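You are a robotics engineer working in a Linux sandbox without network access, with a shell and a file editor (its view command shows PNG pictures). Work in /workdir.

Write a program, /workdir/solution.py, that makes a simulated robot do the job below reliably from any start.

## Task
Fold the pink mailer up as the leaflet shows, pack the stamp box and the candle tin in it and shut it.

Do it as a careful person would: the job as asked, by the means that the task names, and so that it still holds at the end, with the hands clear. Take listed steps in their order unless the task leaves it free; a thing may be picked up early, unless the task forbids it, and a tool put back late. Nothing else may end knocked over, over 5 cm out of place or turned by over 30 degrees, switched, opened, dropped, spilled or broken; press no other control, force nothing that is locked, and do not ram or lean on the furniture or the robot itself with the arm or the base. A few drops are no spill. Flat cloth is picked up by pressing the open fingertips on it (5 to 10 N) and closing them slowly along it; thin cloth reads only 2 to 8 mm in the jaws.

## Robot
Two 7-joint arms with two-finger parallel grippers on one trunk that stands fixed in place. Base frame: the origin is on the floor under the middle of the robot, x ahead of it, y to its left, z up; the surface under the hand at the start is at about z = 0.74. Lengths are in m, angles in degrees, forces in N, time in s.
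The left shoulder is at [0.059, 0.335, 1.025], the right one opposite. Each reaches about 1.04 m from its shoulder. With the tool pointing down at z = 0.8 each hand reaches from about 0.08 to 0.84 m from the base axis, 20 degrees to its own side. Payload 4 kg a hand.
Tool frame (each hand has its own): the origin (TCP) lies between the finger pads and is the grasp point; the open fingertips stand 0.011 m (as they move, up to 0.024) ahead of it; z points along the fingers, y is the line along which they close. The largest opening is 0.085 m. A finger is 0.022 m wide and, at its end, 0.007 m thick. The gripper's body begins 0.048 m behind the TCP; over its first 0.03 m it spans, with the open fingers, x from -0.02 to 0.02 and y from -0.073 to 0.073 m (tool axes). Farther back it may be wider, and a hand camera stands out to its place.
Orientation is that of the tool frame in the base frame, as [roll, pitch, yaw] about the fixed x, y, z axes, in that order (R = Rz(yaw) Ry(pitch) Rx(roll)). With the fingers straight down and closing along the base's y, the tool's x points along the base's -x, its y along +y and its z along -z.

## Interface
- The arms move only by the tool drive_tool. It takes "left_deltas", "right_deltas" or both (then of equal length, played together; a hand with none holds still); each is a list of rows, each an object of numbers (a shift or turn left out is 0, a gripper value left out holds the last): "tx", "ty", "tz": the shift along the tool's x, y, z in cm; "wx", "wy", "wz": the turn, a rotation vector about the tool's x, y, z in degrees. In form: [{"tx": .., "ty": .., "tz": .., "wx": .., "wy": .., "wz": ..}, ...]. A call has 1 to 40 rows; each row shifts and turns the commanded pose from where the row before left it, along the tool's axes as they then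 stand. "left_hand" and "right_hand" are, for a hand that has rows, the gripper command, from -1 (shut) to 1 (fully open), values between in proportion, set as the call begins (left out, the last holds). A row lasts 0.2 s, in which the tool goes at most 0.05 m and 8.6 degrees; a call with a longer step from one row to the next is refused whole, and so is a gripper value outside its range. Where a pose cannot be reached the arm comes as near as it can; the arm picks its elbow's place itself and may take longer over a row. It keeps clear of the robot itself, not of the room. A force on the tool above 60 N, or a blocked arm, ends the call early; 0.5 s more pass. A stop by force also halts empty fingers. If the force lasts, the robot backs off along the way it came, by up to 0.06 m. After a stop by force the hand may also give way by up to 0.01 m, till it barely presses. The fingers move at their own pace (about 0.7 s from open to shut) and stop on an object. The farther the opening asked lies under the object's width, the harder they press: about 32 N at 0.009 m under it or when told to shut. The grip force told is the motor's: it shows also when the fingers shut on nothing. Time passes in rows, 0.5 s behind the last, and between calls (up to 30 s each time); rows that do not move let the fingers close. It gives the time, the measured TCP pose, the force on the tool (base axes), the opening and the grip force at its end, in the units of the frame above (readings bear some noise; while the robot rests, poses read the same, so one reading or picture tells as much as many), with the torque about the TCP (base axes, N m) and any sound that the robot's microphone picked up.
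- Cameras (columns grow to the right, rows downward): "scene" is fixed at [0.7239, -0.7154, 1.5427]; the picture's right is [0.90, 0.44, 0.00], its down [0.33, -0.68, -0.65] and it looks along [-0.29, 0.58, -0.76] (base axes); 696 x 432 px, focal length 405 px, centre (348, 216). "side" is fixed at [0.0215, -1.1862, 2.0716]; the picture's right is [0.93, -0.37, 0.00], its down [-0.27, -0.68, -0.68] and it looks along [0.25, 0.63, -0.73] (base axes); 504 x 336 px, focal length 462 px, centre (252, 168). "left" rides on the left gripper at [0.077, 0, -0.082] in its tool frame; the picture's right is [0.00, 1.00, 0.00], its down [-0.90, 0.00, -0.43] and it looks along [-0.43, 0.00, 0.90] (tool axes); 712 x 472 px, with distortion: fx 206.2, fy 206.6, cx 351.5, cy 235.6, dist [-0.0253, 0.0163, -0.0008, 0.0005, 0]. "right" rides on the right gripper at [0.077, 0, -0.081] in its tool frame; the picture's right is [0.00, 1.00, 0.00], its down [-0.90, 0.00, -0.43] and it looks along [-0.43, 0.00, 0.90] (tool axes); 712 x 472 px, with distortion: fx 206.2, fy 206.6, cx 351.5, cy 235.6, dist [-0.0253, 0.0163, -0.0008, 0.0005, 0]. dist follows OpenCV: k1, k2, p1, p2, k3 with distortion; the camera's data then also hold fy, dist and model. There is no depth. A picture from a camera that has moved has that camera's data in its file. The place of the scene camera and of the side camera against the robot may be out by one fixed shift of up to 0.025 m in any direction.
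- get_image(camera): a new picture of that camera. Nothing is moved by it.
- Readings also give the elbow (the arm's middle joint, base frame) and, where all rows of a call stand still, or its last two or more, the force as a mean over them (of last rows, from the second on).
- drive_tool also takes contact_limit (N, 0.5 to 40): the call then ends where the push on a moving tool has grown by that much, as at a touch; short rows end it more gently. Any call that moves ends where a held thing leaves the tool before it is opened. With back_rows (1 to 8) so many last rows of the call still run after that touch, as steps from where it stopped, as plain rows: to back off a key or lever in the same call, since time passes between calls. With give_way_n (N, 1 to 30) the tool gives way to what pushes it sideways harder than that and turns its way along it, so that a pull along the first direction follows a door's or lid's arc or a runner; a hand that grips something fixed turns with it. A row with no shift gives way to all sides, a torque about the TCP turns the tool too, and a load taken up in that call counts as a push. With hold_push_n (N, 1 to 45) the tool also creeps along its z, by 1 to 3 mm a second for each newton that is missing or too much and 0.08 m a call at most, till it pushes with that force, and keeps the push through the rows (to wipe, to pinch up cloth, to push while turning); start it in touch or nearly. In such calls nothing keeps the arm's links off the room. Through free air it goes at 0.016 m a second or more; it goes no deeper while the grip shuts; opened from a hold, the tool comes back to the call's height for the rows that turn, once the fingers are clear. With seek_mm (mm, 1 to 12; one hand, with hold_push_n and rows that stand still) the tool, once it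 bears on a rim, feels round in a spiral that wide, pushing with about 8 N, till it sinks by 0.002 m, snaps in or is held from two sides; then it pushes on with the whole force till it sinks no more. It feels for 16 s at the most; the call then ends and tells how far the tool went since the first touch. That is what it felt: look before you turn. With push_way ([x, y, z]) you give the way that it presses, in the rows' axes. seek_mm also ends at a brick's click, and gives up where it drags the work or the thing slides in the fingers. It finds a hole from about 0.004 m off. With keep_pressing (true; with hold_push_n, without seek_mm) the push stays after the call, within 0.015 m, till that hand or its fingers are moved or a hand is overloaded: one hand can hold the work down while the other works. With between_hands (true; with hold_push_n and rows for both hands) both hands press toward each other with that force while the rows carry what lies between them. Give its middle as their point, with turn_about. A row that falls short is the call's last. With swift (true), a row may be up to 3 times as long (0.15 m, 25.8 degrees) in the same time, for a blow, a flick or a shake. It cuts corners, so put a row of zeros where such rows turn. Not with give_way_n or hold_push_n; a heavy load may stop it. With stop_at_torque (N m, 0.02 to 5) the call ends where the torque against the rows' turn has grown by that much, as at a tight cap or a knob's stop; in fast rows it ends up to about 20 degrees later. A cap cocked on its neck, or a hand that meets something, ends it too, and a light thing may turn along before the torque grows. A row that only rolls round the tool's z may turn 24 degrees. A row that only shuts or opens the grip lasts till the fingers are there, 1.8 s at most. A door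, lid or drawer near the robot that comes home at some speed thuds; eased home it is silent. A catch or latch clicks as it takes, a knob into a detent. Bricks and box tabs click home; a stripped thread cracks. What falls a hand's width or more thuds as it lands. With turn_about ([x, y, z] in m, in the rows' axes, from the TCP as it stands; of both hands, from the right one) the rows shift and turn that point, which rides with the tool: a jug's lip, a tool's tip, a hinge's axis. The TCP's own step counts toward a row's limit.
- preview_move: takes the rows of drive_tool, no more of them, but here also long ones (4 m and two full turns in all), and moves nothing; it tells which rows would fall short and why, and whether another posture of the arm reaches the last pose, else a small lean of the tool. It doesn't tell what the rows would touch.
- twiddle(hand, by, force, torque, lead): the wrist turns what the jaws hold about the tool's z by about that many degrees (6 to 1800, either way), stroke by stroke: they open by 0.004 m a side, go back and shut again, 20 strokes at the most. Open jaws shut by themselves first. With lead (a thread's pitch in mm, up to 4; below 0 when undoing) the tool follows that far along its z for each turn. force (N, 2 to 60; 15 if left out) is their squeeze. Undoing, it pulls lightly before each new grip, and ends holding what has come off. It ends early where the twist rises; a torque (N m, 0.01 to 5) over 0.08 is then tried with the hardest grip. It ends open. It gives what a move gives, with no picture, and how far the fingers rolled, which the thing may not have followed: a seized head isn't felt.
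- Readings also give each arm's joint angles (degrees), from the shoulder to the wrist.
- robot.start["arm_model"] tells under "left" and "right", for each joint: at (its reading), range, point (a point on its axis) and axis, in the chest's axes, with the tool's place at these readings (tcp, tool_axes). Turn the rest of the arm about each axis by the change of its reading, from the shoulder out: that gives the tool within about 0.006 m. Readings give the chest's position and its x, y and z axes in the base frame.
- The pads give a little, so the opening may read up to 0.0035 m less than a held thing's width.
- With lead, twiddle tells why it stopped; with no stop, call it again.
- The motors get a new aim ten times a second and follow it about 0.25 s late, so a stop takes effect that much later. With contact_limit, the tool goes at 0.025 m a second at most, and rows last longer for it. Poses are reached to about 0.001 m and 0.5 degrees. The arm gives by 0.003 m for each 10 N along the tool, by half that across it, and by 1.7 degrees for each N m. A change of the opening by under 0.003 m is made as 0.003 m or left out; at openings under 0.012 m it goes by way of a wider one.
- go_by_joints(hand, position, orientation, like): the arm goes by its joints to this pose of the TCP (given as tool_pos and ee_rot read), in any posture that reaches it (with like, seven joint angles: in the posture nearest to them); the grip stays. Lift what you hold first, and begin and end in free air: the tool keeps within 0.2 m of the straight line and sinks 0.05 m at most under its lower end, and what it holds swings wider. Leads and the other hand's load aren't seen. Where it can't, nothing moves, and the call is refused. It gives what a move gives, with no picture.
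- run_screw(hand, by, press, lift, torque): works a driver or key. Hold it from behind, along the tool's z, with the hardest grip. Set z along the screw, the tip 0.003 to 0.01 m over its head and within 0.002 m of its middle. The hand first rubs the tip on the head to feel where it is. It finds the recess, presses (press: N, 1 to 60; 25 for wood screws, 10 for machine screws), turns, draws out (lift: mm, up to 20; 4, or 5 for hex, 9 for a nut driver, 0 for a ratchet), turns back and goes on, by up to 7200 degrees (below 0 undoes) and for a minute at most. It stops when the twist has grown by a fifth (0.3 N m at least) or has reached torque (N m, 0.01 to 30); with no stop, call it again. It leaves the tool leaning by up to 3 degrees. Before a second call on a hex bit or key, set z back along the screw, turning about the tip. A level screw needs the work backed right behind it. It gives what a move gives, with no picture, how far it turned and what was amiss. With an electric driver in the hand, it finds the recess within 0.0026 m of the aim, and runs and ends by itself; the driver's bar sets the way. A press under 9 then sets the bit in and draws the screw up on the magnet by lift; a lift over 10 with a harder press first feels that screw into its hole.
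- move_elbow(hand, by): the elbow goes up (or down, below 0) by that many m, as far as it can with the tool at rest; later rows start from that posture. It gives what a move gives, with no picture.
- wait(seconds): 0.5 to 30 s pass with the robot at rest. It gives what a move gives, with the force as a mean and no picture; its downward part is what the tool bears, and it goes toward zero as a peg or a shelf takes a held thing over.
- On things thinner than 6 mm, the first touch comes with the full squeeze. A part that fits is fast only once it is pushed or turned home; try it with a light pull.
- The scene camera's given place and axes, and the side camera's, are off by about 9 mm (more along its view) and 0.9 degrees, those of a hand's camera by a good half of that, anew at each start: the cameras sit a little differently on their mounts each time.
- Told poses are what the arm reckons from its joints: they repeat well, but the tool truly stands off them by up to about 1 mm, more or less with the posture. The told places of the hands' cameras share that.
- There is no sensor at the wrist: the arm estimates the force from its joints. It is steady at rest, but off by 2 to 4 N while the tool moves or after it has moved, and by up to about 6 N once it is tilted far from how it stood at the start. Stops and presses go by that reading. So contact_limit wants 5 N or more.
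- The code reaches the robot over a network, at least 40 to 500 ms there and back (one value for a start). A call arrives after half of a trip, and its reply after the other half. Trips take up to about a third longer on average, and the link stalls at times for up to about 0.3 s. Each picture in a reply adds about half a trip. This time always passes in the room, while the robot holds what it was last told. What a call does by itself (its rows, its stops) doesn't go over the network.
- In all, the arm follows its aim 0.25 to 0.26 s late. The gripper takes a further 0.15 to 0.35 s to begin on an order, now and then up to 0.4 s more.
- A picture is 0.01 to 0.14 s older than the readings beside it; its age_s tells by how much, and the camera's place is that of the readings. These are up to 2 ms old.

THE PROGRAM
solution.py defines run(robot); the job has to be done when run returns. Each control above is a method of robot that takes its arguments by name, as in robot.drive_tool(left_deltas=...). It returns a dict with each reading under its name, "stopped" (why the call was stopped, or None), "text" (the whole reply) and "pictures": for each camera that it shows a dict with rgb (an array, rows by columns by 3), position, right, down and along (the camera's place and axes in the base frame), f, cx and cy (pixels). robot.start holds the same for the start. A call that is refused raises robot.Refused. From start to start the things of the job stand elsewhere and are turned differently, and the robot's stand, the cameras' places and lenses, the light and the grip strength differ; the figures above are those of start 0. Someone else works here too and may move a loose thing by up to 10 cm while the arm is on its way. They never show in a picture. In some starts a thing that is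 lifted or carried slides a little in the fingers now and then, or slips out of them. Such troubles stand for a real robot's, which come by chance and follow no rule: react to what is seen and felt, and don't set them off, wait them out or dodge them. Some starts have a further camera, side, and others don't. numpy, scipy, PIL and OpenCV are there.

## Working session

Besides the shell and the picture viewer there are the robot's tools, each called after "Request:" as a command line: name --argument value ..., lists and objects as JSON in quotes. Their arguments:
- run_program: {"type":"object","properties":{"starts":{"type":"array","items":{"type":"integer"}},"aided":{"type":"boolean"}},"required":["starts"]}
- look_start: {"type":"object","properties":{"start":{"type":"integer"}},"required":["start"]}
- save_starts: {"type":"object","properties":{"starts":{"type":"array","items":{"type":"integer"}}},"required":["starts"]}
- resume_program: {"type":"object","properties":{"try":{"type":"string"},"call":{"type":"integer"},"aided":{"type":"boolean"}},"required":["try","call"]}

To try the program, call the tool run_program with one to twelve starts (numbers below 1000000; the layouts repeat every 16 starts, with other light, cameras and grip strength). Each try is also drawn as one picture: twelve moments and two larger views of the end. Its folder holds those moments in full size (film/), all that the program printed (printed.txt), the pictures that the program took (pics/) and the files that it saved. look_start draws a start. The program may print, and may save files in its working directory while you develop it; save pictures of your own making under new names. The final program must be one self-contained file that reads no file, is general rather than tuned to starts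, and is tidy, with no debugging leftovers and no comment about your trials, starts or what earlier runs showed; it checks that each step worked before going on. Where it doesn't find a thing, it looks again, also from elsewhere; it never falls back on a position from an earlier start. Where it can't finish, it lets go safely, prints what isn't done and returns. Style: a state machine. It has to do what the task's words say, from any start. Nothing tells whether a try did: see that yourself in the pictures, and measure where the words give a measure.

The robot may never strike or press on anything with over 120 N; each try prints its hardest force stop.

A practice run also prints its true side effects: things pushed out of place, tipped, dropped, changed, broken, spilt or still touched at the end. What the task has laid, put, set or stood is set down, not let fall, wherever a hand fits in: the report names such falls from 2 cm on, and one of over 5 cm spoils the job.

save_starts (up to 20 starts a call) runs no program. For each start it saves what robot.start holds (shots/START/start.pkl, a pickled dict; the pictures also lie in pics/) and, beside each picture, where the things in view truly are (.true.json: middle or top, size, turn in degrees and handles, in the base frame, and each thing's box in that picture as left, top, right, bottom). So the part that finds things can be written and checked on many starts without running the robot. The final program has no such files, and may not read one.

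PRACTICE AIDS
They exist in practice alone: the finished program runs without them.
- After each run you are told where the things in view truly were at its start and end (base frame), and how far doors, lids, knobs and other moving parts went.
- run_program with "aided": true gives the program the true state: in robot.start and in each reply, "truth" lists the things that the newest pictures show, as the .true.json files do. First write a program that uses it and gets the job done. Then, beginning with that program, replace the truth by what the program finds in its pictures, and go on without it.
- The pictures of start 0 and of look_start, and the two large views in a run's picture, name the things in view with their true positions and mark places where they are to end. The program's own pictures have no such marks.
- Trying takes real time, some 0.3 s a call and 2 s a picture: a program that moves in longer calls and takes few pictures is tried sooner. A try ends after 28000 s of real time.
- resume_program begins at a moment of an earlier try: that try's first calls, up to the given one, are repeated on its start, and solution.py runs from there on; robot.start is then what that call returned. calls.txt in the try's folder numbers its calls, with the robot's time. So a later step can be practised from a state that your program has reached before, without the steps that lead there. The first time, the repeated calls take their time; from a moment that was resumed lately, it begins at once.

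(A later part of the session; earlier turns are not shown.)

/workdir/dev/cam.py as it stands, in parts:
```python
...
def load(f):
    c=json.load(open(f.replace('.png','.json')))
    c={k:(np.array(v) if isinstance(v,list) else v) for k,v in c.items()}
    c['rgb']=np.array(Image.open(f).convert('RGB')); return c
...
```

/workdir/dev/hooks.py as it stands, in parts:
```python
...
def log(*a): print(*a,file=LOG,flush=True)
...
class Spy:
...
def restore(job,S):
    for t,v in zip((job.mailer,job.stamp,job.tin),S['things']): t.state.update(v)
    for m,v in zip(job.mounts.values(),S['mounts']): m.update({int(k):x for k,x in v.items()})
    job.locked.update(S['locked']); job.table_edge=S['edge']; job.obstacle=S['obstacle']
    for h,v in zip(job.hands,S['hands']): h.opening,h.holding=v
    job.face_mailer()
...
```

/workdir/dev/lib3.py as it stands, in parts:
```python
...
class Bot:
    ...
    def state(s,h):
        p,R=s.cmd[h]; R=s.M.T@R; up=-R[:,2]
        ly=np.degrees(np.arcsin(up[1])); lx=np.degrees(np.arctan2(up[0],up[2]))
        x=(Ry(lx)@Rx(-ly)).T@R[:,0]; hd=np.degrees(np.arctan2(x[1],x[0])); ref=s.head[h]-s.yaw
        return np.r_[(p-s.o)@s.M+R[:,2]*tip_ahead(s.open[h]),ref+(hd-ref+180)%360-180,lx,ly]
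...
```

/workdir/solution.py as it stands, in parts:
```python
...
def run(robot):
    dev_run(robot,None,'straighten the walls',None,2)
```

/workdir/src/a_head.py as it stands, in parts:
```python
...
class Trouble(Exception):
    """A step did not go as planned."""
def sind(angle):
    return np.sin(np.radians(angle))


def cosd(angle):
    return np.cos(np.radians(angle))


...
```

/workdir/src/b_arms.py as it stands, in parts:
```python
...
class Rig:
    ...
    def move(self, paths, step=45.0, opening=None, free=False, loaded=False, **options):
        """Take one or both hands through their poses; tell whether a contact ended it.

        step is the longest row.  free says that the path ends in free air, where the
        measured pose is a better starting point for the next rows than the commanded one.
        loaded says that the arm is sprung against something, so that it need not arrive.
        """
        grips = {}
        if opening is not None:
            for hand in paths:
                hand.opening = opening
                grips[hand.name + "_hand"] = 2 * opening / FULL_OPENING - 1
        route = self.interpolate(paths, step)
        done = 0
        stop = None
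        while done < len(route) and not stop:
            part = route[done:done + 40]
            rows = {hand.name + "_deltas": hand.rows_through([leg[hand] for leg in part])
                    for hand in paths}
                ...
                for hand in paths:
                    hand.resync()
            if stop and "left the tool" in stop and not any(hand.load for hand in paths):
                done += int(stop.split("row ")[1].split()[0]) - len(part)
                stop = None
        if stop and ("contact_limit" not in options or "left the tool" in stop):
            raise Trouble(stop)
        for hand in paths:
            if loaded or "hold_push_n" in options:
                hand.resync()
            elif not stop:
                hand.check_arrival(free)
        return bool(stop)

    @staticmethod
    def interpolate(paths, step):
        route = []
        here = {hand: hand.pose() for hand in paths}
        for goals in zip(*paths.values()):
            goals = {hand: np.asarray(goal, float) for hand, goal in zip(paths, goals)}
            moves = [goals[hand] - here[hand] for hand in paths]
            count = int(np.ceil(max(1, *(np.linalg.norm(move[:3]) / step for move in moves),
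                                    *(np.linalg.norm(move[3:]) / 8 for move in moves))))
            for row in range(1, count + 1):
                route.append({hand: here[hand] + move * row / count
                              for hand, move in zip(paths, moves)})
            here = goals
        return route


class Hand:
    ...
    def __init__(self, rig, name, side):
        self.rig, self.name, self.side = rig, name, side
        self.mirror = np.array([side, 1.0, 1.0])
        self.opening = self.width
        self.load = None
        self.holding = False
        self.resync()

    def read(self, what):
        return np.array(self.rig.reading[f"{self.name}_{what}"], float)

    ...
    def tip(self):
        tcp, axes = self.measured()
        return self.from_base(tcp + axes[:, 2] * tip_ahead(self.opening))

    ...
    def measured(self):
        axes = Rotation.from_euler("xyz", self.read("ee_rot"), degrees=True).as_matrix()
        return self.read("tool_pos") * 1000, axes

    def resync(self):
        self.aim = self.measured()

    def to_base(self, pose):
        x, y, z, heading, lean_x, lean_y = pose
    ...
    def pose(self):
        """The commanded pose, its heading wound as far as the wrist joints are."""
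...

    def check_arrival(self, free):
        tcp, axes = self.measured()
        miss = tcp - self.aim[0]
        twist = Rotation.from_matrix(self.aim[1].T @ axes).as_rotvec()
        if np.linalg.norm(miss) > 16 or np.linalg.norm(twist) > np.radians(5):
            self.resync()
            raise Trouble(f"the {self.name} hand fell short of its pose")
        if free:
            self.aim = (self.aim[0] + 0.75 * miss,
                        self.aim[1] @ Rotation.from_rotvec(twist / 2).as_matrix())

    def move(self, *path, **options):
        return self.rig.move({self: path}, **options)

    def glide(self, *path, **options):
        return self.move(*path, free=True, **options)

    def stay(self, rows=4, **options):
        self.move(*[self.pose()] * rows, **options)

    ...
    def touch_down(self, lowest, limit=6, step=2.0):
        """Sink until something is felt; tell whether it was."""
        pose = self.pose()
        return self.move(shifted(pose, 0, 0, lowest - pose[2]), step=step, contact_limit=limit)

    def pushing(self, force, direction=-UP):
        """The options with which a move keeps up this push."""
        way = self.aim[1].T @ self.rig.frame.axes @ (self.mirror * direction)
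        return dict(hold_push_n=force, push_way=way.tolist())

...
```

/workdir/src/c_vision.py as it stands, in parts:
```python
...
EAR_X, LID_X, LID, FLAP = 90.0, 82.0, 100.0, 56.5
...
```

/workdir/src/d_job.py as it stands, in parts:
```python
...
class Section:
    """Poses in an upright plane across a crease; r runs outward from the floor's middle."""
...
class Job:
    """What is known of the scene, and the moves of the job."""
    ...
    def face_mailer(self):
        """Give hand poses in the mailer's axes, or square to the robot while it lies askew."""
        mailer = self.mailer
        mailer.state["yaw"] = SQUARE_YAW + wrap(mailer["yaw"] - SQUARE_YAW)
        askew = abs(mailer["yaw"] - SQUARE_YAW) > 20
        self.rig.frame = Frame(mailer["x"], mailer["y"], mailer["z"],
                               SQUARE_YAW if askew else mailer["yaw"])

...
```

```bash
cd /workdir; cat > dev/l <<'E'
#!/bin/bash
# dev/l RUN [first state] [width]
for d in /workdir/runs/$1_start*; do echo "== $d"; sed -n "/STATE ${2:-0} /,\$p" $d/log.txt | sed 's/^ *//; s/ look / /; s/STATE //' | cut -c1-${3:-170}; done
E
dev/l 038 3
```

```text
== /workdir/runs/038_start0
[39] 78s 3 lay the blank square
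[46] 2 (487, 507) at 540,-42,-126.2 err -1,-1,-0.2
[65] 2 (497, 520) at 494,-1,-125.5 err -1,-1,-0.5
[80] 2 (493, 518) at 490,-1,-92.8 err -0,-1,0.2
[99] 2 (496, 533) at 505,-0,-90.4 err -0,-1,-0.4
[99] 180s 4 lift the front wall
[112] 1 (223, 240) at 505,0,-90.5 err -1,0,-0.5
[121] TROUBLE the right hand fell short of its pose
[138] 2 (513, 536) at 500,2,-90.2 err -0,-1,-0.2 F=51/50
[138] 252s 5 lift the right inner wall
[147] 1 (219, 270) at 500,1,-90.0 err -1,-1,-0.0 F=52/50
[171] 2 (459, 482) at 496,4,-90.7 err -0,-0,0.3 F=51/50 ri=33/35
[171] 315s 6 lift the left inner wall
[180] 1 (215, 231) at 496,4,-90.8 err -1,-1,0.2 F=50/50 ri=33
[202] 2 (496, 514) at 494,3,-90.5 err -1,0,-0.5 F=51/50 li=35/36 ri=33/35
[202] 363s 7 lift the flap
[206] 2 (494, 513) at 494,3,-90.5 err -1,-0,-0.5 F=51/50 li=36/36 ri=34/35
[221] 2 (470, 489) at 408,-40,-90.6 err -0,-0,0.4 F=49 li=35/35 ri=32/35
[230] 1 (215, 226) at 408,-41,-90.7 err -1,0,0.3 F=50/50 li=36 ri=32
[254] 2 (491, 505) at 405,-37,-90.4 err -0,-0,-0.4 F=50/50 li=35/35 ri=32/35
NOT REACHED
[254] 449s 7 lift the flap
[263] 1 (214, 223) at 405,-38,-90.5 err -1,-1,-0.5 F=51/50 li=37 ri=32
[287] 2 (459, 479) at 399,-33,-90.1 err -0,-0,-0.1 F=50/50 T=6 li=32/35 ri=32/35
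NOT REACHED
GAVE UP
== /workdir/runs/038_start1
[45] 110s 3 lay the blank square
[52] 2 (509, 523) at 434,-5,-168.0 err -1,-0,-0.0
[71] 2 (453, 468) at 415,-1,-168.0 err -0,-1,0.0
[86] 2 (491, 514) at 409,0,-129.4 err -0,0,-0.4
[101] 2 (477, 512) at 402,-1,-91.1 err -0,-0,-0.1
[116] 2 (482, 508) at 410,-0,-90.1 err -0,-0,-0.1
[116] 241s 4 lift the front wall
[126] 1 (217, 229) at 410,-0,-90.1 err -0,-0,-0.1
[135] TROUBLE the right hand fell short of its pose
[151] 2 (497, 511) at 405,0,-90.0 err -0,0,-0.0 F=47/48
[151] 304s 5 lift the right inner wall
[160] 1 (198, 247) at 404,-1,-89.8 err -2,-1,0.2 F=49/48
[183] 2 (458, 478) at 403,1,-90.4 err -1,0,-0.4 F=48/48 ri=34/35
[183] 362s 6 lift the left inner wall
[191] 1 (218, 228) at 404,2,-90.5 err -0,-0,-0.5 F=48/48 rfe=-4/0 ri=34
[212] 2 (471, 482) at 403,1,-90.1 err -0,-0,-0.1 F=48/48 li=34/35 ri=35/35
[212] 405s 7 lift the flap
[216] 2 (476, 485) at 402,1,-90.1 err -1,-0,-0.1 F=48/48 li=34/35 ri=34/35
[231] 2 (476, 494) at 345,-40,-90.7 err -1,0,0.3 F=47/47 li=35/34 ri=33/35
[240] 1 (197, 203) at 345,-41,-90.8 err -1,-1,0.2 F=48/47 li=35 ri=33/35
[264] 2 (472, 481) at 342,-36,-90.5 err -1,-0,0.5 F=48/47 T=44 li=31/34 ri=34/35
[264] 491s 8 raise the back wall
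[271] 1 (230, 236) at 341,-37,-90.5 err -2,-1,0.5 F=48/47 T=46 li=31/34 ri=33/35
[283] 1 (180, 188) at 341,-37,-90.9 err -1,-1,0.1 F=48/47 B=72/73 li=31/34 ri=32/35
[283] 530s 9 overfold the back wall
[293] 1 (151, 164) at 341,-37,-90.9 err -1,-1,0.1 F=48/47 B=88/89 lbe=2/-16! rbe=-17 li=31/34 ri=32/35
[293] 565s 10 overfold the front wall
[303] 2 (320, 357) at 341,-36,-90.9 err -1,-0,0.1 F=47 B=88 lbe=-1/-16! rbe=-17/-16 li=30/34 ri=34/35
[318] 2 (520, 541) at 485,-0,-91.0 err -0,-0,-0.0 F=47/47 B=81 lbe=-17 rbe=-17 li=34/34 ri=35/34
[326] 1 (177, 187) at 484,-1,-91.0 err -1,-1,-0.0 F=48/47 B=82/82 lbe=-17/-16 rbe=-17 li=34/34 ri=32/34
[339] 1 (209, 221) at 489,1,-89.5 err -1,1,0.5 F=87/88 B=81/82 lfe=-12/-14 rfe=-11/-14 lbe=-17/-16 rbe=-19 li=34/34 ri=32/34
[339] 655s 11 fold the left back ear
[354] 1 (142, 152) at 490,-0,-89.8 err -1,-0,0.2 F=88/88 B=82/82 lfe=-13/-14 rfe=-11/-14 lbe=-18 rbe=-19/-16 ro=5/-0 li=31 ri=32/34
[367] 1 (169, 184) at 490,0,-89.6 err -1,0,0.4 F=88/88 B=79/80 lfe=-13/-14 rfe=-11/-14 lbe=93 rbe=-19/-16 li=31 ri=31/34
[367] 720s 12 fold the left front ear
[380] 1 (202, 210) at 489,0,-89.4 err -2,0,0.6 F=81/81 B=79/80 lfe=90/93 rfe=-13/-14 lbe=91 rbe=-16/-16 li=31/34 ri=31/34
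[380] 770s 13 fold the right back ear
[397] 1 (155, 166) at 491,1,-89.5 err -1,-0,-0.5 F=81/81 B=79/80 lfe=90/93 rfe=-13/-14 lbe=88/92 rbe=-18 li=31/34 ri=29
[410] 1 (161, 168) at 491,0,-89.6 err -0,-1,-0.6 F=81/81 B=82/82 lfe=90/93 rfe=-14/-14 lbe=87/92 rbe=90 li=31/34 ri=30
[410] 838s 14 fold the right front ear
[423] 1 (221, 227) at 489,1,-89.2 err -2,0,-0.2 F=78/83 B=81/82 lfe=94/93 rfe=92/93 lbe=91/92 rbe=90 li=31/34 ri=32/34
[423] 892s 15 straighten the walls
[433] 1 (225, 232) at 489,1,-89.3 err -2,0,-0.3 F=77/88! B=88/89 lfe=95/93 rfe=91 lbe=95/92 rbe=89 li=31/34 ri=31/34
NOT REACHED
[433] 913s 15 straighten the walls
[443] 1 (225, 232) at 489,1,-89.3 err -3,0,-0.3 F=77/88! B=88/89 lfe=95/93 rfe=91 lbe=95/92 rbe=89 li=31/34 ri=30/34
NOT REACHED
GAVE UP
== /workdir/runs/038_start4
[39] 94s 3 lay the blank square
[46] 2 (472, 487) at 442,-52,-134.3 err -1,-0,-0.3
[65] 2 (488, 505) at 407,-3,-133.8 err -1,0,0.2
[80] 2 (472, 487) at 402,-1,-91.5 err -0,-0,-0.5
[95] 2 (476, 498) at 410,0,-90.2 err -2,0,-0.2
[95] 200s 4 lift the front wall
[104] 1 (217, 228) at 410,1,-90.1 err -2,1,-0.1
[127] 2 (471, 486) at 406,2,-90.0 err -1,0,-0.0 F=45/45
[127] 263s 5 lift the right inner wall
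[136] 1 (187, 237) at 406,2,-89.9 err -1,-0,0.1 F=45/45
[159] 2 (448, 459) at 404,5,-90.6 err -1,0,-0.6 F=45/44 ri=32/34
[159] 325s 6 lift the left inner wall
[168] 1 (201, 208) at 404,5,-90.7 err -1,-1,0.3 F=45/44 ri=32
[189] 2 (473, 484) at 403,3,-90.2 err -1,-0,-0.2 F=45/44 li=34/34 ri=32/34
[189] 371s 7 lift the flap
[193] 2 (469, 478) at 403,3,-90.2 err -1,-0,-0.2 F=45/44 li=33/34 ri=33/34
[208] 2 (479, 495) at 346,-40,-90.6 err -1,-0,-0.6 F=44/44 li=35/34 ri=34/34
[216] 1 (198, 204) at 345,-40,-90.6 err -2,-0,-0.6 F=45/44 li=35 ri=32/34
[240] 2 (462, 473) at 342,-37,-90.4 err -1,0,-0.4 F=45/44 T=44 li=32/34 ri=32/34
[240] 457s 8 raise the back wall
[248] 1 (231, 235) at 342,-38,-90.3 err -1,-1,-0.3 F=45/44 T=45 li=32/34 ri=32/34
[260] 1 (170, 178) at 342,-37,-90.6 err -1,-0,-0.6 F=45/44 B=72/73 li=32/34 ri=31/34
[260] 498s 9 overfold the back wall
[270] 1 (152, 163) at 341,-37,-90.5 err -2,-0,-0.5 F=45/44 B=87/88 lbe=2/-14! rbe=-15 li=32/34 ri=31/34
[270] 534s 10 overfold the front wall
[279] 2 (326, 349) at 341,-35,-90.3 err -1,-0,-0.3 F=45 B=87 lbe=-15/-14 rbe=-15/-14 li=32/34 ri=33/34
[294] 2 (477, 496) at 484,-2,-91.1 err -1,-0,-0.1 F=44/44 B=79 lbe=-14 rbe=-13 li=35/34 ri=35/34
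[302] 1 (169, 184) at 484,-2,-91.1 err -1,0,-0.1 F=44/44 B=81/81 lbe=-11/-14 rbe=-16 li=35/34 ri=30/34
[315] 1 (204, 215) at 486,-2,-90.4 err -2,0,-0.4 F=88/88 B=80/81 lfe=-12/-14 rfe=-12/-14 lbe=-15/-14 rbe=-17 li=35/34 ri=32/34
[315] 628s 11 fold the left back ear
[332] 1 (124, 139) at 484,-1,-90.6 err -2,0,-0.6 F=88/88 B=81/81 lfe=-13/-14 rfe=-12/-14 lbe=-16 rbe=-17/-14 ro=4/-0 li=32 ri=32/34
[345] 1 (129, 146) at 485,0,-90.6 err -1,1,-0.6 F=88/88 B=82/82 lfe=-13/-14 rfe=-12/-14 lbe=92 rbe=-17/-14 li=34 ri=32/34
[345] 696s 12 fold the left front ear
[358] 1 (193, 197) at 484,-2,-89.9 err -2,-1,0.1 F=81/81 B=82/82 lfe=90/93 rfe=-14/-14 lbe=91 rbe=-14/-14 li=30/34 ri=32/34
[358] 746s 13 fold the right back ear
[376] 1 (154, 158) at 483,-3,-90.5 err -1,0,-0.5 F=81/81 B=81/82 lfe=90/93 rfe=-14/-14 lbe=89/92 rbe=-15 li=30/34 ri=29
[389] 1 (151, 157) at 483,-3,-90.7 err -1,0,-0.7 F=80/81 B=82/83 lfe=90/92 rfe=-14/-14 lbe=88/92 rbe=91 li=30/34 ri=30
[389] 815s 14 fold the right front ear
[402] 1 (210, 223) at 481,-3,-90.3 err -3,0,-0.3 F=78/82 B=81/83 lfe=93/92 rfe=93/93 lbe=89/92 rbe=90 li=30/33 ri=31/34
[402] 864s 15 straighten the walls
[412] 1 (215, 224) at 481,-3,-90.4 err -3,0,-0.4 F=77/89! B=88/89 lfe=95/92 rfe=92 lbe=95/92 rbe=90 li=30/33 ri=31/34
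NOT REACHED
[412] 885s 15 straighten the walls
[422] 1 (215, 226) at 481,-2,-90.4 err -3,1,-0.4 F=78/89! B=88/89 lfe=95/92 rfe=92 lbe=93/92 rbe=90 li=30/33 ri=31/34
NOT REACHED
GAVE UP
```

```bash
cd /workdir; cat > dev/t <<'E'
#!/bin/bash
# dev/t RUN START from to [width]
awk -F'[][]' -v a=$3 -v b=$4 '$2>=a && $2<=b' /workdir/runs/$1_start$2/trace.txt | sed 's/\[ */[/g; s/  */ /g; s/the force on the tool changed.*/(contact)/' | cut -c1-${5:-200}
E
chmod +x dev/t; dev/t 038 0 113 123; echo; dev/t 038 0 231 246; echo; dev/t 038 4 217 232
```

```text
[113] 201s home r:[251 -40 250] F[1 1 -1] w0.0 j[23 16 16 94 -5 70 -96] | | [0 1] 0 
[114] 214s lift_front_wall>lift_edge>home>jump r:[250 -40 249] F[0 1 0] w0.0 j[-22 22 -46 93 17 72 152] | | [0 0] 0 
[115] 218s lift_edge r:[-22 -133 81] F[1 0 0] w0.0 j[23 42 -39 95 29 54 107] | | [0 0] 0 
[116] 219s lift_edge r:[-22 -133 8] F[1 0 0] w0.0 j[26 49 -34 98 35 45 103] | | [0 0] 0 
[117] 221s lift_edge>touch_down r:[-22 -133 0] F[-1 2 -1] w0.0 j[26 50 -34 99 35 44 102] | | [0 0] 0 stopped in row 7 (right hand): (contact)
[118] 222s lift_front_wall>lift_edge r:[-23 -125 0] F[1 -3 1] w0.0 j[26 51 -34 97 35 45 104] | | [0 0] 0 
[119] 224s lift_edge r:[-23 -125 0] F[3 -15 5] w0.0 j[25 51 -35 96 34 47 105] | | [0 0] 0 
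[120] 226s lift_front_wall>lift_edge r:[-23 -120 25] F[1 -15 1] w0.0 j[25 48 -36 96 34 48 105] | F=24 | [0 1] 0 
[121] 228s lift_front_wall>lift_edge r:[-23 -54 63] F[1 0 19] w0.0 j[21 48 -37 87 33 56 112] | F=98 | [0 1] 0 
[122] 230s relax>yield_to r:[-23 -57 64] F[-2 1 8] w0.0 j[21 48 -37 86 32 56 112] | F=95 | [0 1] 0 
[123] 231s relax>yield_to r:[-22 -58 64] F[0 0 5] w0.0 j[21 48 -37 86 32 57 112] | F=92 | [0 1] 0 

[231] 403s home r:[250 -40 249] F[2 1 -2] w0.0 j[6 3 -2 110 0 67 -98] | F=50 | [0 1] -0 
[232] 408s lift_flap>lift_edge>home>jump r:[250 -41 250] F[1 2 0] w0.0 j[-8 3 -16 110 1 67 -9] | F=50 | [0 1] -0 
[233] 412s lift_edge r:[10 289 80] F[0 1 -3] w0.0 j[20 64 -15 37 15 78 -30] | F=50 | [0 1] -0 
[234] 414s lift_edge r:[10 289 7] F[2 2 -1] w0.0 j[19 68 -16 42 17 69 -32] | F=50 | [0 1] -0 
[235] 416s lift_edge>touch_down r:[10 289 0] F[-1 1 -1] w0.0 j[19 69 -16 42 17 69 -32] | F=50 | [0 1] -0 stopped in row 8 (right hand): (contact)
[236] 417s lift_flap>lift_edge r:[10 283 1] F[-2 8 -2] w0.0 j[19 68 -16 46 17 66 -32] | F=50 | [0 1] -0 
[237] 418s lift_edge r:[9 283 3] F[-3 16 -1] w0.0 j[19 66 -16 48 18 64 -33] | F=50 T=3 | [0 1] -0 
[238] 420s lift_flap>lift_edge r:[10 270 20] F[-1 1 -2] w0.0 j[19 66 -16 46 17 70 -32] | F=50 | [-1 1] -0 
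[239] 423s lift_flap>lift_edge r:[10 233 42] F[-1 3 0] w0.0 j[19 58 -16 59 16 63 -35] | F=50 | [-1 1] -0 
[240] 426s lift_edge r:[10 289 96] F[1 1 -1] w0.0 j[19 64 -16 36 15 80 -29] | F=50 | [-1 1] -0 
[241] 427s relax>yield_to l:[3 135 7] F[-6 1 13] w0.0 j[18 49 -18 104 -28 2 -91] | F=50 | [-3 0] 1 
[242] 428s relax>yield_to l:[4 134 7] F[-1 1 6] w0.0 j[19 48 -17 104 -29 3 -92] | F=50 | [-3 -1] 1 
[243] 430s relax>yield_to l:[4 133 8] F[1 1 5] w0.0 j[19 48 -17 104 -29 4 -92] | F=50 | [-4 -2] 1 
[244] 431s let_go l:[33 113 87] F[1 -3 1] w0.0 j[19 36 -14 108 -30 13 -93] | F=50 li=35 | [-4 -3] 1 
[245] 433s rise r:[10 289 200] F[0 1 -1] w0.0 j[22 63 -15 17 14 98 -26] | F=50 li=35 | [-4 -3] 1 
[246] 436s home r:[250 -41 250] F[0 2 -1] w0.0 j[-11 3 -19 110 1 67 -8] | F=50 li=35 | [-4 -3] 1 

[217] 411s home r:[250 -40 250] F[3 0 1] w0.0 j[-8 -6 -15 118 -2 68 -97] | F=44 | [0 2] 1 
[218] 416s lift_flap>lift_edge>home>jump r:[250 -39 250] F[2 1 0] w0.0 j[0 -6 -8 118 -1 68 -8] | F=44 | [0 2] 1 
[219] 420s lift_edge r:[10 288 80] F[2 0 0] w0.0 j[21 54 -11 59 10 66 -32] | F=44 | [0 2] 1 
[220] 422s lift_edge r:[10 289 7] F[1 1 2] w0.0 j[22 59 -10 63 11 57 -34] | F=44 | [0 2] 1 
[221] 424s lift_edge>touch_down r:[10 288 0] F[2 2 2] w0.0 j[22 60 -9 63 11 56 -34] | F=44 | [0 2] 1 stopped in row 7 (right hand): (contact)
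[222] 425s lift_flap>lift_edge r:[10 283 0] F[2 7 0] w0.0 j[22 59 -10 65 11 55 -33] | F=44 | [0 2] 1 
[223] 426s lift_edge r:[10 283 3] F[1 15 -1] w0.0 j[22 58 -9 67 11 53 -34] | F=44 T=2 | [0 2] 1 
[224] 428s lift_flap>lift_edge r:[10 277 26] F[1 13 2] w0.0 j[22 56 -10 65 11 58 -34] | F=44 T=27 | [0 2] 1 
[225] 431s lift_flap>lift_edge r:[10 227 39] F[3 4 -1] w0.0 j[23 51 -10 75 10 54 -36] | F=44 T=91 | [0 2] 1 
[226] 434s lift_edge r:[11 282 90] F[3 1 -1] w0.0 j[22 54 -10 58 9 68 -32] | F=44 T=44 | [0 2] 1 
[227] 435s relax>yield_to l:[2 135 7] F[-3 2 10] w0.0 j[20 46 -21 115 -22 -7 -102] | F=44 T=44 | [-2 0] 1 
[228] 437s relax>yield_to l:[3 135 8] F[-1 1 5] w0.0 j[20 46 -21 114 -22 -6 -102] | F=44 T=44 | [-2 0] 1 
[229] 438s relax>yield_to l:[3 133 8] F[-1 0 2] w0.0 j[20 46 -20 114 -22 -5 -102] | F=44 T=44 | [-3 -2] 1 
[230] 440s let_go l:[33 115 88] F[0 0 0] w0.0 j[18 32 -19 118 -24 5 -102] | F=44 T=44 li=34 | [-3 -2] 1 
[231] 441s rise r:[11 284 199] F[1 0 -2] w0.0 j[22 49 -10 46 8 84 -30] | F=44 T=44 li=34 | [-3 -2] 1 
[232] 444s home r:[249 -41 253] F[1 0 1] w0.0 j[1 -6 -7 118 -1 68 -8] | F=44 T=44 li=34 | [-3 -2] 1 
```

```bash
cd /workdir; python3 - <<'E'
p='src/b_arms.py'; s=open(p).read()
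a=s.index("        for hand in paths:\n            if loaded or"); b=s.index("    @staticmethod")
s=s[:a]+'''        if loaded or "hold_push_n" in options:
            for hand in paths:
                hand.resync()
        elif not stop:
            self.check_arrival({hand: path[-1:] for hand, path in paths.items()}, free)
        return bool(stop)

    def check_arrival(self, goals, free):
        """In free air a small miss is made good; a miss that stays is trouble."""
        if free and any(hand.misses(4, 2) for hand in goals):
            for hand in goals:
                hand.resync()
            self.move(goals, 20)
        limits = (8, 4) if free else (25, 8)
        for hand in goals:
            if hand.misses(*limits):
                hand.resync()
                raise Trouble(f"the {hand.name} hand fell short of its pose")
            if free:
                hand.resync(0.7)

'''+s[b:]
a=s.index("    def check_arrival(self, free):"); b=s.index("    def move(self, *path")
s=s[:a]+'''    def miss(self):
        tcp, axes = self.measured()
        return tcp - self.aim[0], Rotation.from_matrix(self.aim[1].T @ axes).as_rotvec()

    def misses(self, distance, angle):
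        shift, twist = map(np.linalg.norm, self.miss())
        return shift > distance or twist > np.radians(angle)

    def resync(self, share=1.0):
        """Take the measured pose, or this share of the way to it, for the commanded one."""
        shift, twist = self.miss()
        self.aim = (self.aim[0] + share * shift,
                    self.aim[1] @ Rotation.from_rotvec(share * twist).as_matrix())

'''+s[b:]
s=s.replace('''    def resync(self):
        self.aim = self.measured()

''','').replace('''        self.holding = False
        self.resync()
''','''        self.holding = False
        self.aim = self.measured()
''')
open(p,'w').write(s)
p='dev/mk'; s=open(p).read()
s=s.replace('''s+=f"\\ndef run''','''if 'exp' in A:
    s+=f"\\nS={S!r}\\ndef run(robot):\\n    spy=Spy(robot); SPY[:]=[spy]; job=Job(spy); spy.job=job; restore(job,S); R,L=job.hands; rig=job.rig\\n    exp(job,R,L,rig,spy)\\n"+open(A['exp']).read()
else: s+=f"\\ndef run''')
s=s.replace("S=json.load(open(W+f'runs/{r}/snaps.json'))[n]","S=json.load(open(W+f'runs/{r}/snaps.json')); S=S[max((k for k in S if int(k)<=int(n)),key=int)]")
open(p,'w').write(s)
E
cat > /tmp/e.py <<'E'
def exp(job,R,L,rig,spy):
    L.holding=True; R.opening=L.opening=0
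    job.mailer.state.update(x=408.,y=-41.,yaw=-90.7); job.face_mailer()
    sec=Section((0,1),(10,0),90); hand=R; length=FLAP; crease=214.5
    def tr(tag): 
        T=spy.seen.get('pink mailer tuck flap',{}).get('now'); log(tag,hand.tip,hand.force,T,hand.pose()[3:])
    for lean,force,step in((-2,16,1),(-2,21,1),(-7,16,1),(2,16,1)):
        at=lambda r,z: sec.at(r,z,lean,-11)
        start=crease+length+7
        hand.glide(at(start,80)); hand.glide(at(start,7),step=25); hand.touch_down(-7); table=hand.tip[2]-11*sind(lean)*-1*(lean<0)*0
        dz=hand.tip[2]-at(0,0)[2]
        if lean==-2 and force==16: spy.get_image(camera='right')
        hand.move(at(crease+length-2,dz-1),step=5); hand.stay(**hand.pushing(force,-sec.outward)); tr(f'== lean {lean} force {force} dz {dz:.1f}')
        pivot=hand.tip[1]-11-length
        for a in (4,8,12,16):
            hand.move(at(pivot+length*cosd(a),dz+length*sind(a)),step=5,**hand.pushing(force,-sec.outward)); tr(a)
        hand.glide(at(start+10,30),step=15); tr('off')
E
dev/mk from=038_start0:233 exp=/tmp/e.py
```

```text
lift the flap
```

Request:
resume_program --try "runs/038_start0" --call 233 --aided true

```text
start 0: the program ran to its end; ended at 462 s after 45 calls; force stops 0; side effects: order box lid is still touched; picture: runs/039_start0/film.png
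truly, at the start (base frame, m): pink mailer middle [0.541, -0.041, 0.741], turned -126.0 degrees; stamp box middle [0.538, -0.492, 0.751], turned 23.0 degrees; pink mailer inside top [0.544, -0.044, 0.743], turned -126.0 degrees; candle tin middle [0.422, 0.251, 0.753], turned 154.0 degrees; pink mailer left front ear middle [0.541, 0.098, 0.741], turned to -0.0 degrees (shut 90.0, open 0.0); pink mailer right lid wing middle [0.611, -0.223, 0.741], turned to 0.0 degrees (shut 90.0, open 0.0); pink mailer right back ear middle [0.54, -0.18, 0.741], turned to 0.0 degrees (shut 90.0, open 0.0); pink mailer right inner wall middle [0.426, -0.198, 0.741], turned to -0.0 degrees (shut 90.0, open 0.0); pink mailer right wall top middle [0.446, -0.17, 0.741], turned to -0.0 degrees (shut 90.0, open 0.0); pink mailer left wall top middle [0.635, 0.088, 0.741], turned to -0.0 degrees (shut 90.0, open 0.0); pink mailer left inner wall middle [0.655, 0.115, 0.741], turned to -0.0 degrees (shut 90.0, open 0.0); pink mailer left outer wall middle [0.614, 0.06, 0.741], turned to -0.0 degrees (shut 90.0, open 0.0); pink mailer right outer wall middle [0.467, -0.142, 0.741], turned to -0.0 degrees (shut 90.0, open 0.0); pink mailer front wall middle [0.474, 0.007, 0.741], turned to 0.0 degrees (shut 90.0, open 0.0); pink mailer lid middle [0.673, -0.138, 0.741], turned to -0.0 degrees (shut 90.0, open 0.0); pink mailer left back ear middle [0.673, 0.001, 0.741], turned to 0.0 degrees (shut 90.0, open 0.0)
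truly, at the end (base frame, m): pink mailer middle [0.408, -0.04, 0.742], turned -91.0 degrees; stamp box middle [0.538, -0.492, 0.751], turned 23.0 degrees; pink mailer inside top [0.412, -0.04, 0.743], turned -91.0 degrees; candle tin middle [0.444, 0.421, 0.753], turned 154.0 degrees; pink mailer lid middle [0.572, -0.043, 0.741], turned to 0.0 degrees (shut 90.0, open 0.0); pink mailer back wall middle [0.491, -0.041, 0.741], turned to -0.0 degrees (shut 90.0, open 0.0); pink mailer tuck flap middle [0.65, -0.044, 0.742], turned to 1.5 degrees (shut 90.0, open 0.0); pink mailer left lid wing middle [0.574, 0.062, 0.742], turned to 0.2 degrees (shut 90.0, open 0.0); pink mailer left back ear middle [0.492, 0.071, 0.742], turned to 0.1 degrees (shut 90.0, open 0.0); pink mailer right lid wing middle [0.57, -0.148, 0.742], turned to 0.1 degrees (shut 90.0, open 0.0); pink mailer right back ear middle [0.488, -0.154, 0.742], turned to 0.1 degrees (shut 90.0, open 0.0); pink mailer left outer wall middle [0.41, 0.085, 0.742], turned to 0.0 degrees (shut 90.0, open 0.0); pink mailer right outer wall middle [0.406, -0.165, 0.742], turned to -0.0 degrees (shut 90.0, open 0.0); pink mailer left wall top middle [0.411, 0.12, 0.742], turned to 0.9 degrees (shut 90.0, open 0.0); pink mailer front wall middle [0.336, -0.038, 0.765], turned to 49.8 degrees (shut 90.0, open 0.0); leaflet middle [0.905, 0.019, 0.873], turned -83.0 degrees
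truly, parts that move: pink mailer left front ear turns from 90 (shut) to 0 (open) degrees: -0 at the start, -0 to -0 on the way, 0 at the end; pink mailer right lid wing turns from 90 (shut) to 0 (open) degrees: 0 at the start, 0 to 0.1 on the way, 0.1 at the end; pink mailer right back ear turns from 90 (shut) to 0 (open) degrees: 0 at the start, 0 to 0.1 on the way, 0.1 at the end; pink mailer right inner wall turns from 90 (shut) to 0 (open) degrees: -0 at the start, -0.1 to 75.1 on the way, 34.9 at the end; pink mailer right wall top turns from 90 (shut) to 0 (open) degrees: -0 at the start, -0 to 12.6 on the way, 0.9 at the end; pink mailer left wall top turns from 90 (shut) to 0 (open) degrees: -0 at the start, -0 to 12 on the way, 0.9 at the end; pink mailer left inner wall turns from 90 (shut) to 0 (open) degrees: -0 at the start, -0 to 76.5 on the way, 35.3 at the end; pink mailer left outer wall turns from 90 (shut) to 0 (open) degrees: -0 at the start, -0 to -0 on the way, 0 at the end
```

```bash
cd /workdir; cat runs/039_start0/log.txt; tail -5 runs/039_start0/printed.txt
```

```text
== lean -2 force 16 dz -0.3 [ 10.4 282.5   2.6] [-2.9 16.  -2.1] 2.3 [89.6  0.4 -3.5]
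4 [ 10.2 282.4   4.6] [-2.4 15.7 -0.9] 4.5 [90.1  0.  -1.9]
8 [ 10.2 281.9   7.6] [-2.7 16.7 -2.2] 7.4 [90.1  0.  -2. ]
12 [ 10.2 281.3  10.7] [-1.7 16.3 -1.4] 10.8 [90.1  0.  -1.9]
16 [ 11.  280.3  16. ] [-1.1 14.9 -0.9] 15.1 [90.1 -0.1 -1.8]
off [ 10.2 299.2  30.8] [-0.6  1.8 -1.8] 0.0 [90.1  0.  -2.1]
== lean -2 force 21 dz -0.4 [ 11.7 281.7   4.8] [-1.5 19.5 -0.1] 4.4 [89.6  0.5 -3.9]
4 [ 11.9 281.7   4.7] [ 0.4 20.3  1.1] 4.4 [89.8 -0.1 -1.9]
8 [ 11.9 281.5   6. ] [ 1.1 21.   0.6] 6.2 [89.8 -0.3 -1.9]
12 [ 11.9 280.7  11.1] [ 4.4 20.6  0.6] 11.2 [90.3 -0.3 -1.9]
16 [ 11.8 279.7  15.9] [ 6.3 19.5 -0.6] 16.1 [89.9 -0.  -2.1]
off [  9.6 299.2  30.7] [ 0.7  3.2 -0.4] 0.6 [90.   0.2 -1.7]
== lean -7 force 16 dz -0.3 [ 10.3 281.9   4.3] [-1.8 16.  -1.8] 3.6 [89.8  0.3 -8.6]
4 [ 10.3 281.8   5.3] [-0.3 16.9  0.7] 5.1 [89.7  0.2 -6.7]
8 [ 10.3 281.4   8.5] [-1.2 17.9  0.9] 7.9 [90.  -0.2 -6.9]
12 [ 10.6 280.9  12.1] [-1.4 15.6 -1.6] 11.7 [90.2  0.  -7.2]
16 [ 10.3 279.9  16.3] [-0.6 16.4 -1.1] 16.1 [89.9 -0.  -7. ]
off [  9.6 299.8  31. ] [ 1.6  2.5 -0.9] 1.0 [90.3 -0.1 -6.9]
== lean 2 force 16 dz 0.5 [ 10.  281.6   2.1] [-2.3 15.  -1.4] 2.9 [90.   0.4  0.9]
4 [ 10.  281.4   3.8] [-2.1 14.5  0.1] 4.8 [90.  -0.2  1.9]
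8 [ 10.2 281.    7.5] [-2.1 16.   0. ] 8.8 [89.9 -0.1  1.8]
12 [ 10.2 280.1  12.1] [-4.1 16.2 -1.2] 13.4 [90.2  0.4  2.3]
16 [ 10.1 279.5  15.2] [-1.4 13.2 -2. ] 16.4 [89.6 -0.2  2.1]
off [  9.9 299.7  31. ] [0.6 0.5 0.5] 1.5 [89.8 -0.1  2.1]
```

```bash
cd /workdir; ls; wc -l src/* dev/*.py; cat src/a_head.py src/b_arms.py
```

```text
__pycache__
dev
pics
runs
shots
solution.py
src
start0
    69 src/a_head.py
   245 src/b_arms.py
   339 src/c_vision.py
   752 src/d_job.py
    26 dev/cam.py
    66 dev/coll.py
    95 dev/hooks.py
    18 dev/kin.py
    25 dev/lib0.py
    97 dev/lib1.py
   131 dev/lib2.py
   151 dev/lib3.py
   151 dev/lib3_v1.py
    15 dev/mont.py
   201 dev/steps.py
   201 dev/steps_v1.py
    31 dev/vt.py
  2613 total
"""Fold the pink mailer, pack the stamp box and the candle tin, and shut the lid.

Lengths are in mm and angles in degrees.

Mailer axes: the origin is on the table under the middle of the floor, X runs to the right,
Y towards the lid and Z up.  The mailer is worked on with its lid away from the robot.

A hand pose is (x, y, z, heading, lean_x, lean_y): the middle between the fingertips, the
direction of the hand's camera side, and how far the wrist leans along x and y.  Each hand
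reads x as "towards my own side", so one routine serves both sides of the mailer.
"""
from collections import namedtuple
from functools import partial

import cv2
import numpy as np
from scipy.spatial.transform import Rotation

UP = np.array([0.0, 0.0, 1.0])
NOMINAL_TABLE_Z = 740.0
SQUARE_YAW = -90.0      # yaw of the mailer's X in the base frame when its lid points away


class Trouble(Exception):
    """A step did not go as planned."""


def sind(angle):
    return np.sin(np.radians(angle))


def cosd(angle):
    return np.cos(np.radians(angle))


def wrap(angle, period=360.0):
    return (angle + period / 2) % period - period / 2


def rot_x(angle):
    c, s = cosd(angle), sind(angle)
    return np.array([[1, 0, 0], [0, c, -s], [0, s, c]])


def rot_y(angle):
    c, s = cosd(angle), sind(angle)
    return np.array([[c, 0, s], [0, 1, 0], [-s, 0, c]])


def rot_z(angle):
    c, s = cosd(angle), sind(angle)
    return np.array([[c, -s, 0], [s, c, 0], [0, 0, 1]])


class Frame:
    """Upright axes that stand somewhere on the table."""

    def __init__(self, x, y, z, yaw):
        self.origin = np.array([x, y, z], float)
        self.yaw = yaw
        self.axes = rot_z(yaw)

    def to_base(self, points):
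        return self.origin + np.asarray(points, float) @ self.axes.T

    def from_base(self, points):
        return (np.asarray(points, float) - self.origin) @ self.axes


# ---------------------------------------------------------------------------- the arms

FINGERS_DOWN = np.diag([1.0, -1.0, -1.0])
FULL_OPENING = 85.0
FINGER_HALF_WIDTH = 11.0
FINGER_THICKNESS = 6.5
ARM_STIFFNESS = 1.9     # N per mm


def tool_axes(heading, lean_x, lean_y):
    return rot_y(lean_x) @ rot_x(-lean_y) @ rot_z(heading) @ FINGERS_DOWN


def tip_ahead(opening):
    """How far the fingertips stand ahead of the TCP; they swing forward as they close."""
    return np.sqrt(57.5 ** 2 - (opening / 2 - 5.5) ** 2) - 33.0


def delta_row(start, end):
    shift = start[1].T @ (end[0] - start[0]) / 10
    turn = Rotation.from_matrix(start[1].T @ end[1]).as_rotvec(degrees=True)
    return dict(zip(("tx", "ty", "tz", "wx", "wy", "wz"), np.r_[shift, turn].round(6).tolist()))


def shifted(pose, *change):
    """The pose with its first few numbers changed by these amounts."""
    return np.asarray(pose, float) + np.pad(change, (0, 6 - len(change)))


class Rig:
    """The robot, its latest readings, and the frame in which hand poses are given."""

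    def __init__(self, robot):
        self.robot = robot
        self.reading = robot.start
        self.frame = Frame(0, 0, NOMINAL_TABLE_Z, SQUARE_YAW)
        self.right, self.left = Hand(self, "right", 1), Hand(self, "left", -1)
        self.hands = (self.right, self.left)

    def other(self, hand):
        return self.left if hand is self.right else self.right

    def call(self, control, **arguments):
        try:
            self.reading = getattr(self.robot, control)(**arguments)
        except self.robot.Refused as refusal:
            raise Trouble(f"{control} was refused: {refusal}") from None
        return self.reading

    def wait(self, seconds):
        self.call("wait", seconds=seconds)

    def move(self, paths, step=45.0, opening=None, free=False, loaded=False, **options):
        """Take one or both hands through their poses; tell whether a contact ended it.

        step is the longest row.  free says that the path ends in free air, where the
        measured pose is a better starting point for the next rows than the commanded one.
        loaded says that the arm is sprung against something, so that it need not arrive.
        """
        grips = {}
        if opening is not None:
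            for hand in paths:
                hand.opening = opening
                grips[hand.name + "_hand"] = 2 * opening / FULL_OPENING - 1
        route = self.interpolate(paths, step)
        done = 0
        stop = None
        while done < len(route) and not stop:
            part = route[done:done + 40]
            rows = {hand.name + "_deltas": hand.rows_through([leg[hand] for leg in part])
                    for hand in paths}
            stop = self.call("drive_tool", **rows, **grips, **options)["stopped"]
            done += len(part)
            if stop:
                for hand in paths:
                    hand.resync()
            if stop and "left the tool" in stop and not any(hand.load for hand in paths):
                done += int(stop.split("row ")[1].split()[0]) - len(part)
                stop = None
        if stop and ("contact_limit" not in options or "left the tool" in stop):
            raise Trouble(stop)
        if loaded or "hold_push_n" in options:
            for hand in paths:
                hand.resync()
        elif not stop:
            self.check_arrival({hand: path[-1:] for hand, path in paths.items()}, free)
        return bool(stop)

    def check_arrival(self, goals, free):
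        """In free air a small miss is made good; a miss that stays is trouble."""
        if free and any(hand.misses(4, 2) for hand in goals):
            for hand in goals:
                hand.resync()
            self.move(goals, 20)
        limits = (8, 4) if free else (25, 8)
        for hand in goals:
            if hand.misses(*limits):
                hand.resync()
                raise Trouble(f"the {hand.name} hand fell short of its pose")
            if free:
                hand.resync(0.7)

    @staticmethod
    def interpolate(paths, step):
        route = []
        here = {hand: hand.pose() for hand in paths}
        for goals in zip(*paths.values()):
            goals = {hand: np.asarray(goal, float) for hand, goal in zip(paths, goals)}
            moves = [goals[hand] - here[hand] for hand in paths]
            count = int(np.ceil(max(1, *(np.linalg.norm(move[:3]) / step for move in moves),
                                    *(np.linalg.norm(move[3:]) / 8 for move in moves))))
            for row in range(1, count + 1):
                route.append({hand: here[hand] + move * row / count
                              for hand, move in zip(paths, moves)})
            here = goals
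        return route


class Hand:
    """One arm with its gripper, moved in its own mirrored view of the rig's frame."""

    def __init__(self, rig, name, side):
        self.rig, self.name, self.side = rig, name, side
        self.mirror = np.array([side, 1.0, 1.0])
        self.opening = self.width
        self.load = None
        self.holding = False
        self.aim = self.measured()

    def read(self, what):
        return np.array(self.rig.reading[f"{self.name}_{what}"], float)

    @property
    def width(self):
        return float(self.read("width")) * 1000

    @property
    def force(self):
        return self.read("ft_force") @ self.rig.frame.axes * self.mirror

    @property
    def tip(self):
        tcp, axes = self.measured()
        return self.from_base(tcp + axes[:, 2] * tip_ahead(self.opening))

    def from_base(self, point):
        return self.rig.frame.from_base(point) * self.mirror

    def measured(self):
        axes = Rotation.from_euler("xyz", self.read("ee_rot"), degrees=True).as_matrix()
        return self.read("tool_pos") * 1000, axes

    def to_base(self, pose):
        x, y, z, heading, lean_x, lean_y = pose
        if self.side < 0:
            x, heading, lean_x = -x, 180 - heading, -lean_x
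        axes = self.rig.frame.axes @ tool_axes(heading, lean_x, lean_y)
        return self.rig.frame.to_base((x, y, z)) - axes[:, 2] * tip_ahead(self.opening), axes

    def pose(self):
        """The commanded pose, its heading wound as far as the wrist joints are."""
        tcp, axes = self.aim
        local = self.rig.frame.axes.T @ axes
        up, camera = -local[:, 2] * self.mirror, local[:, 0] * self.mirror
        lean_x = np.degrees(np.arctan2(up[0], up[2]))
        lean_y = np.degrees(np.arcsin(up[1]))
        camera = (rot_y(lean_x) @ rot_x(-lean_y)).T @ camera
        joints = self.read("joint angles")
        wound = 110 + joints[6] + joints[4] * cosd(joints[5])
        heading = wound + wrap(np.degrees(np.arctan2(camera[1], camera[0])) - wound)
        return np.r_[self.from_base(tcp + axes[:, 2] * tip_ahead(self.opening)),
                     heading, lean_x, lean_y]

    def rows_through(self, poses):
        aims = [self.aim] + [self.to_base(pose) for pose in poses]
        self.aim = aims[-1]
        return [delta_row(*pair) for pair in zip(aims, aims[1:])]

    def miss(self):
        tcp, axes = self.measured()
        return tcp - self.aim[0], Rotation.from_matrix(self.aim[1].T @ axes).as_rotvec()

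    def misses(self, distance, angle):
        shift, twist = map(np.linalg.norm, self.miss())
        return shift > distance or twist > np.radians(angle)

    def resync(self, share=1.0):
        """Take the measured pose, or this share of the way to it, for the commanded one."""
        shift, twist = self.miss()
        self.aim = (self.aim[0] + share * shift,
                    self.aim[1] @ Rotation.from_rotvec(share * twist).as_matrix())

    def move(self, *path, **options):
        return self.rig.move({self: path}, **options)

    def glide(self, *path, **options):
        return self.move(*path, free=True, **options)

    def stay(self, rows=4, **options):
        self.move(*[self.pose()] * rows, **options)

    def grip(self, opening):
        self.stay(5, opening=opening)

    def rise(self, height):
        if self.pose()[2] < height - 5:
            self.glide(shifted(self.pose(), 0, 0, height - self.pose()[2]))

    def touch_down(self, lowest, limit=6, step=2.0):
        """Sink until something is felt; tell whether it was."""
        pose = self.pose()
        return self.move(shifted(pose, 0, 0, lowest - pose[2]), step=step, contact_limit=limit)

    def pushing(self, force, direction=-UP):
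        """The options with which a move keeps up this push."""
        way = self.aim[1].T @ self.rig.frame.axes @ (self.mirror * direction)
        return dict(hold_push_n=force, push_way=way.tolist())

    def yield_to(self, force, **options):
        """Move as far as the arm has to for this force on the tool to vanish."""
        pose = self.pose()
        path = [shifted(pose, *(force / ARM_STIFFNESS * share)) for share in (0.4, 0.7, 1, 1)]
        self.move(*path, loaded=True, **options)

    def relax(self):
        for _ in range(3):
            if np.linalg.norm(self.force) < 5:
                break
            self.yield_to(0.8 * self.force)
        self.resync()

    def jump(self, pose):
        """Go by the joints, into the elbow-up posture that suits this heading."""
        heading = pose[3]
        like = [15 - 0.12 * heading, 20, -0.18 * heading, 110, 0.07 * heading, 55,
                -110 + 0.94 * heading]
        tcp, axes = self.to_base(pose)
        angles = Rotation.from_matrix(axes).as_euler("xyz", degrees=True)
        stop = self.rig.call("go_by_joints", hand=self.name, position=list(tcp / 1000),
                             orientation=list(angles), like=like)["stopped"]
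        self.resync()
        if stop:
            raise Trouble(stop)
```

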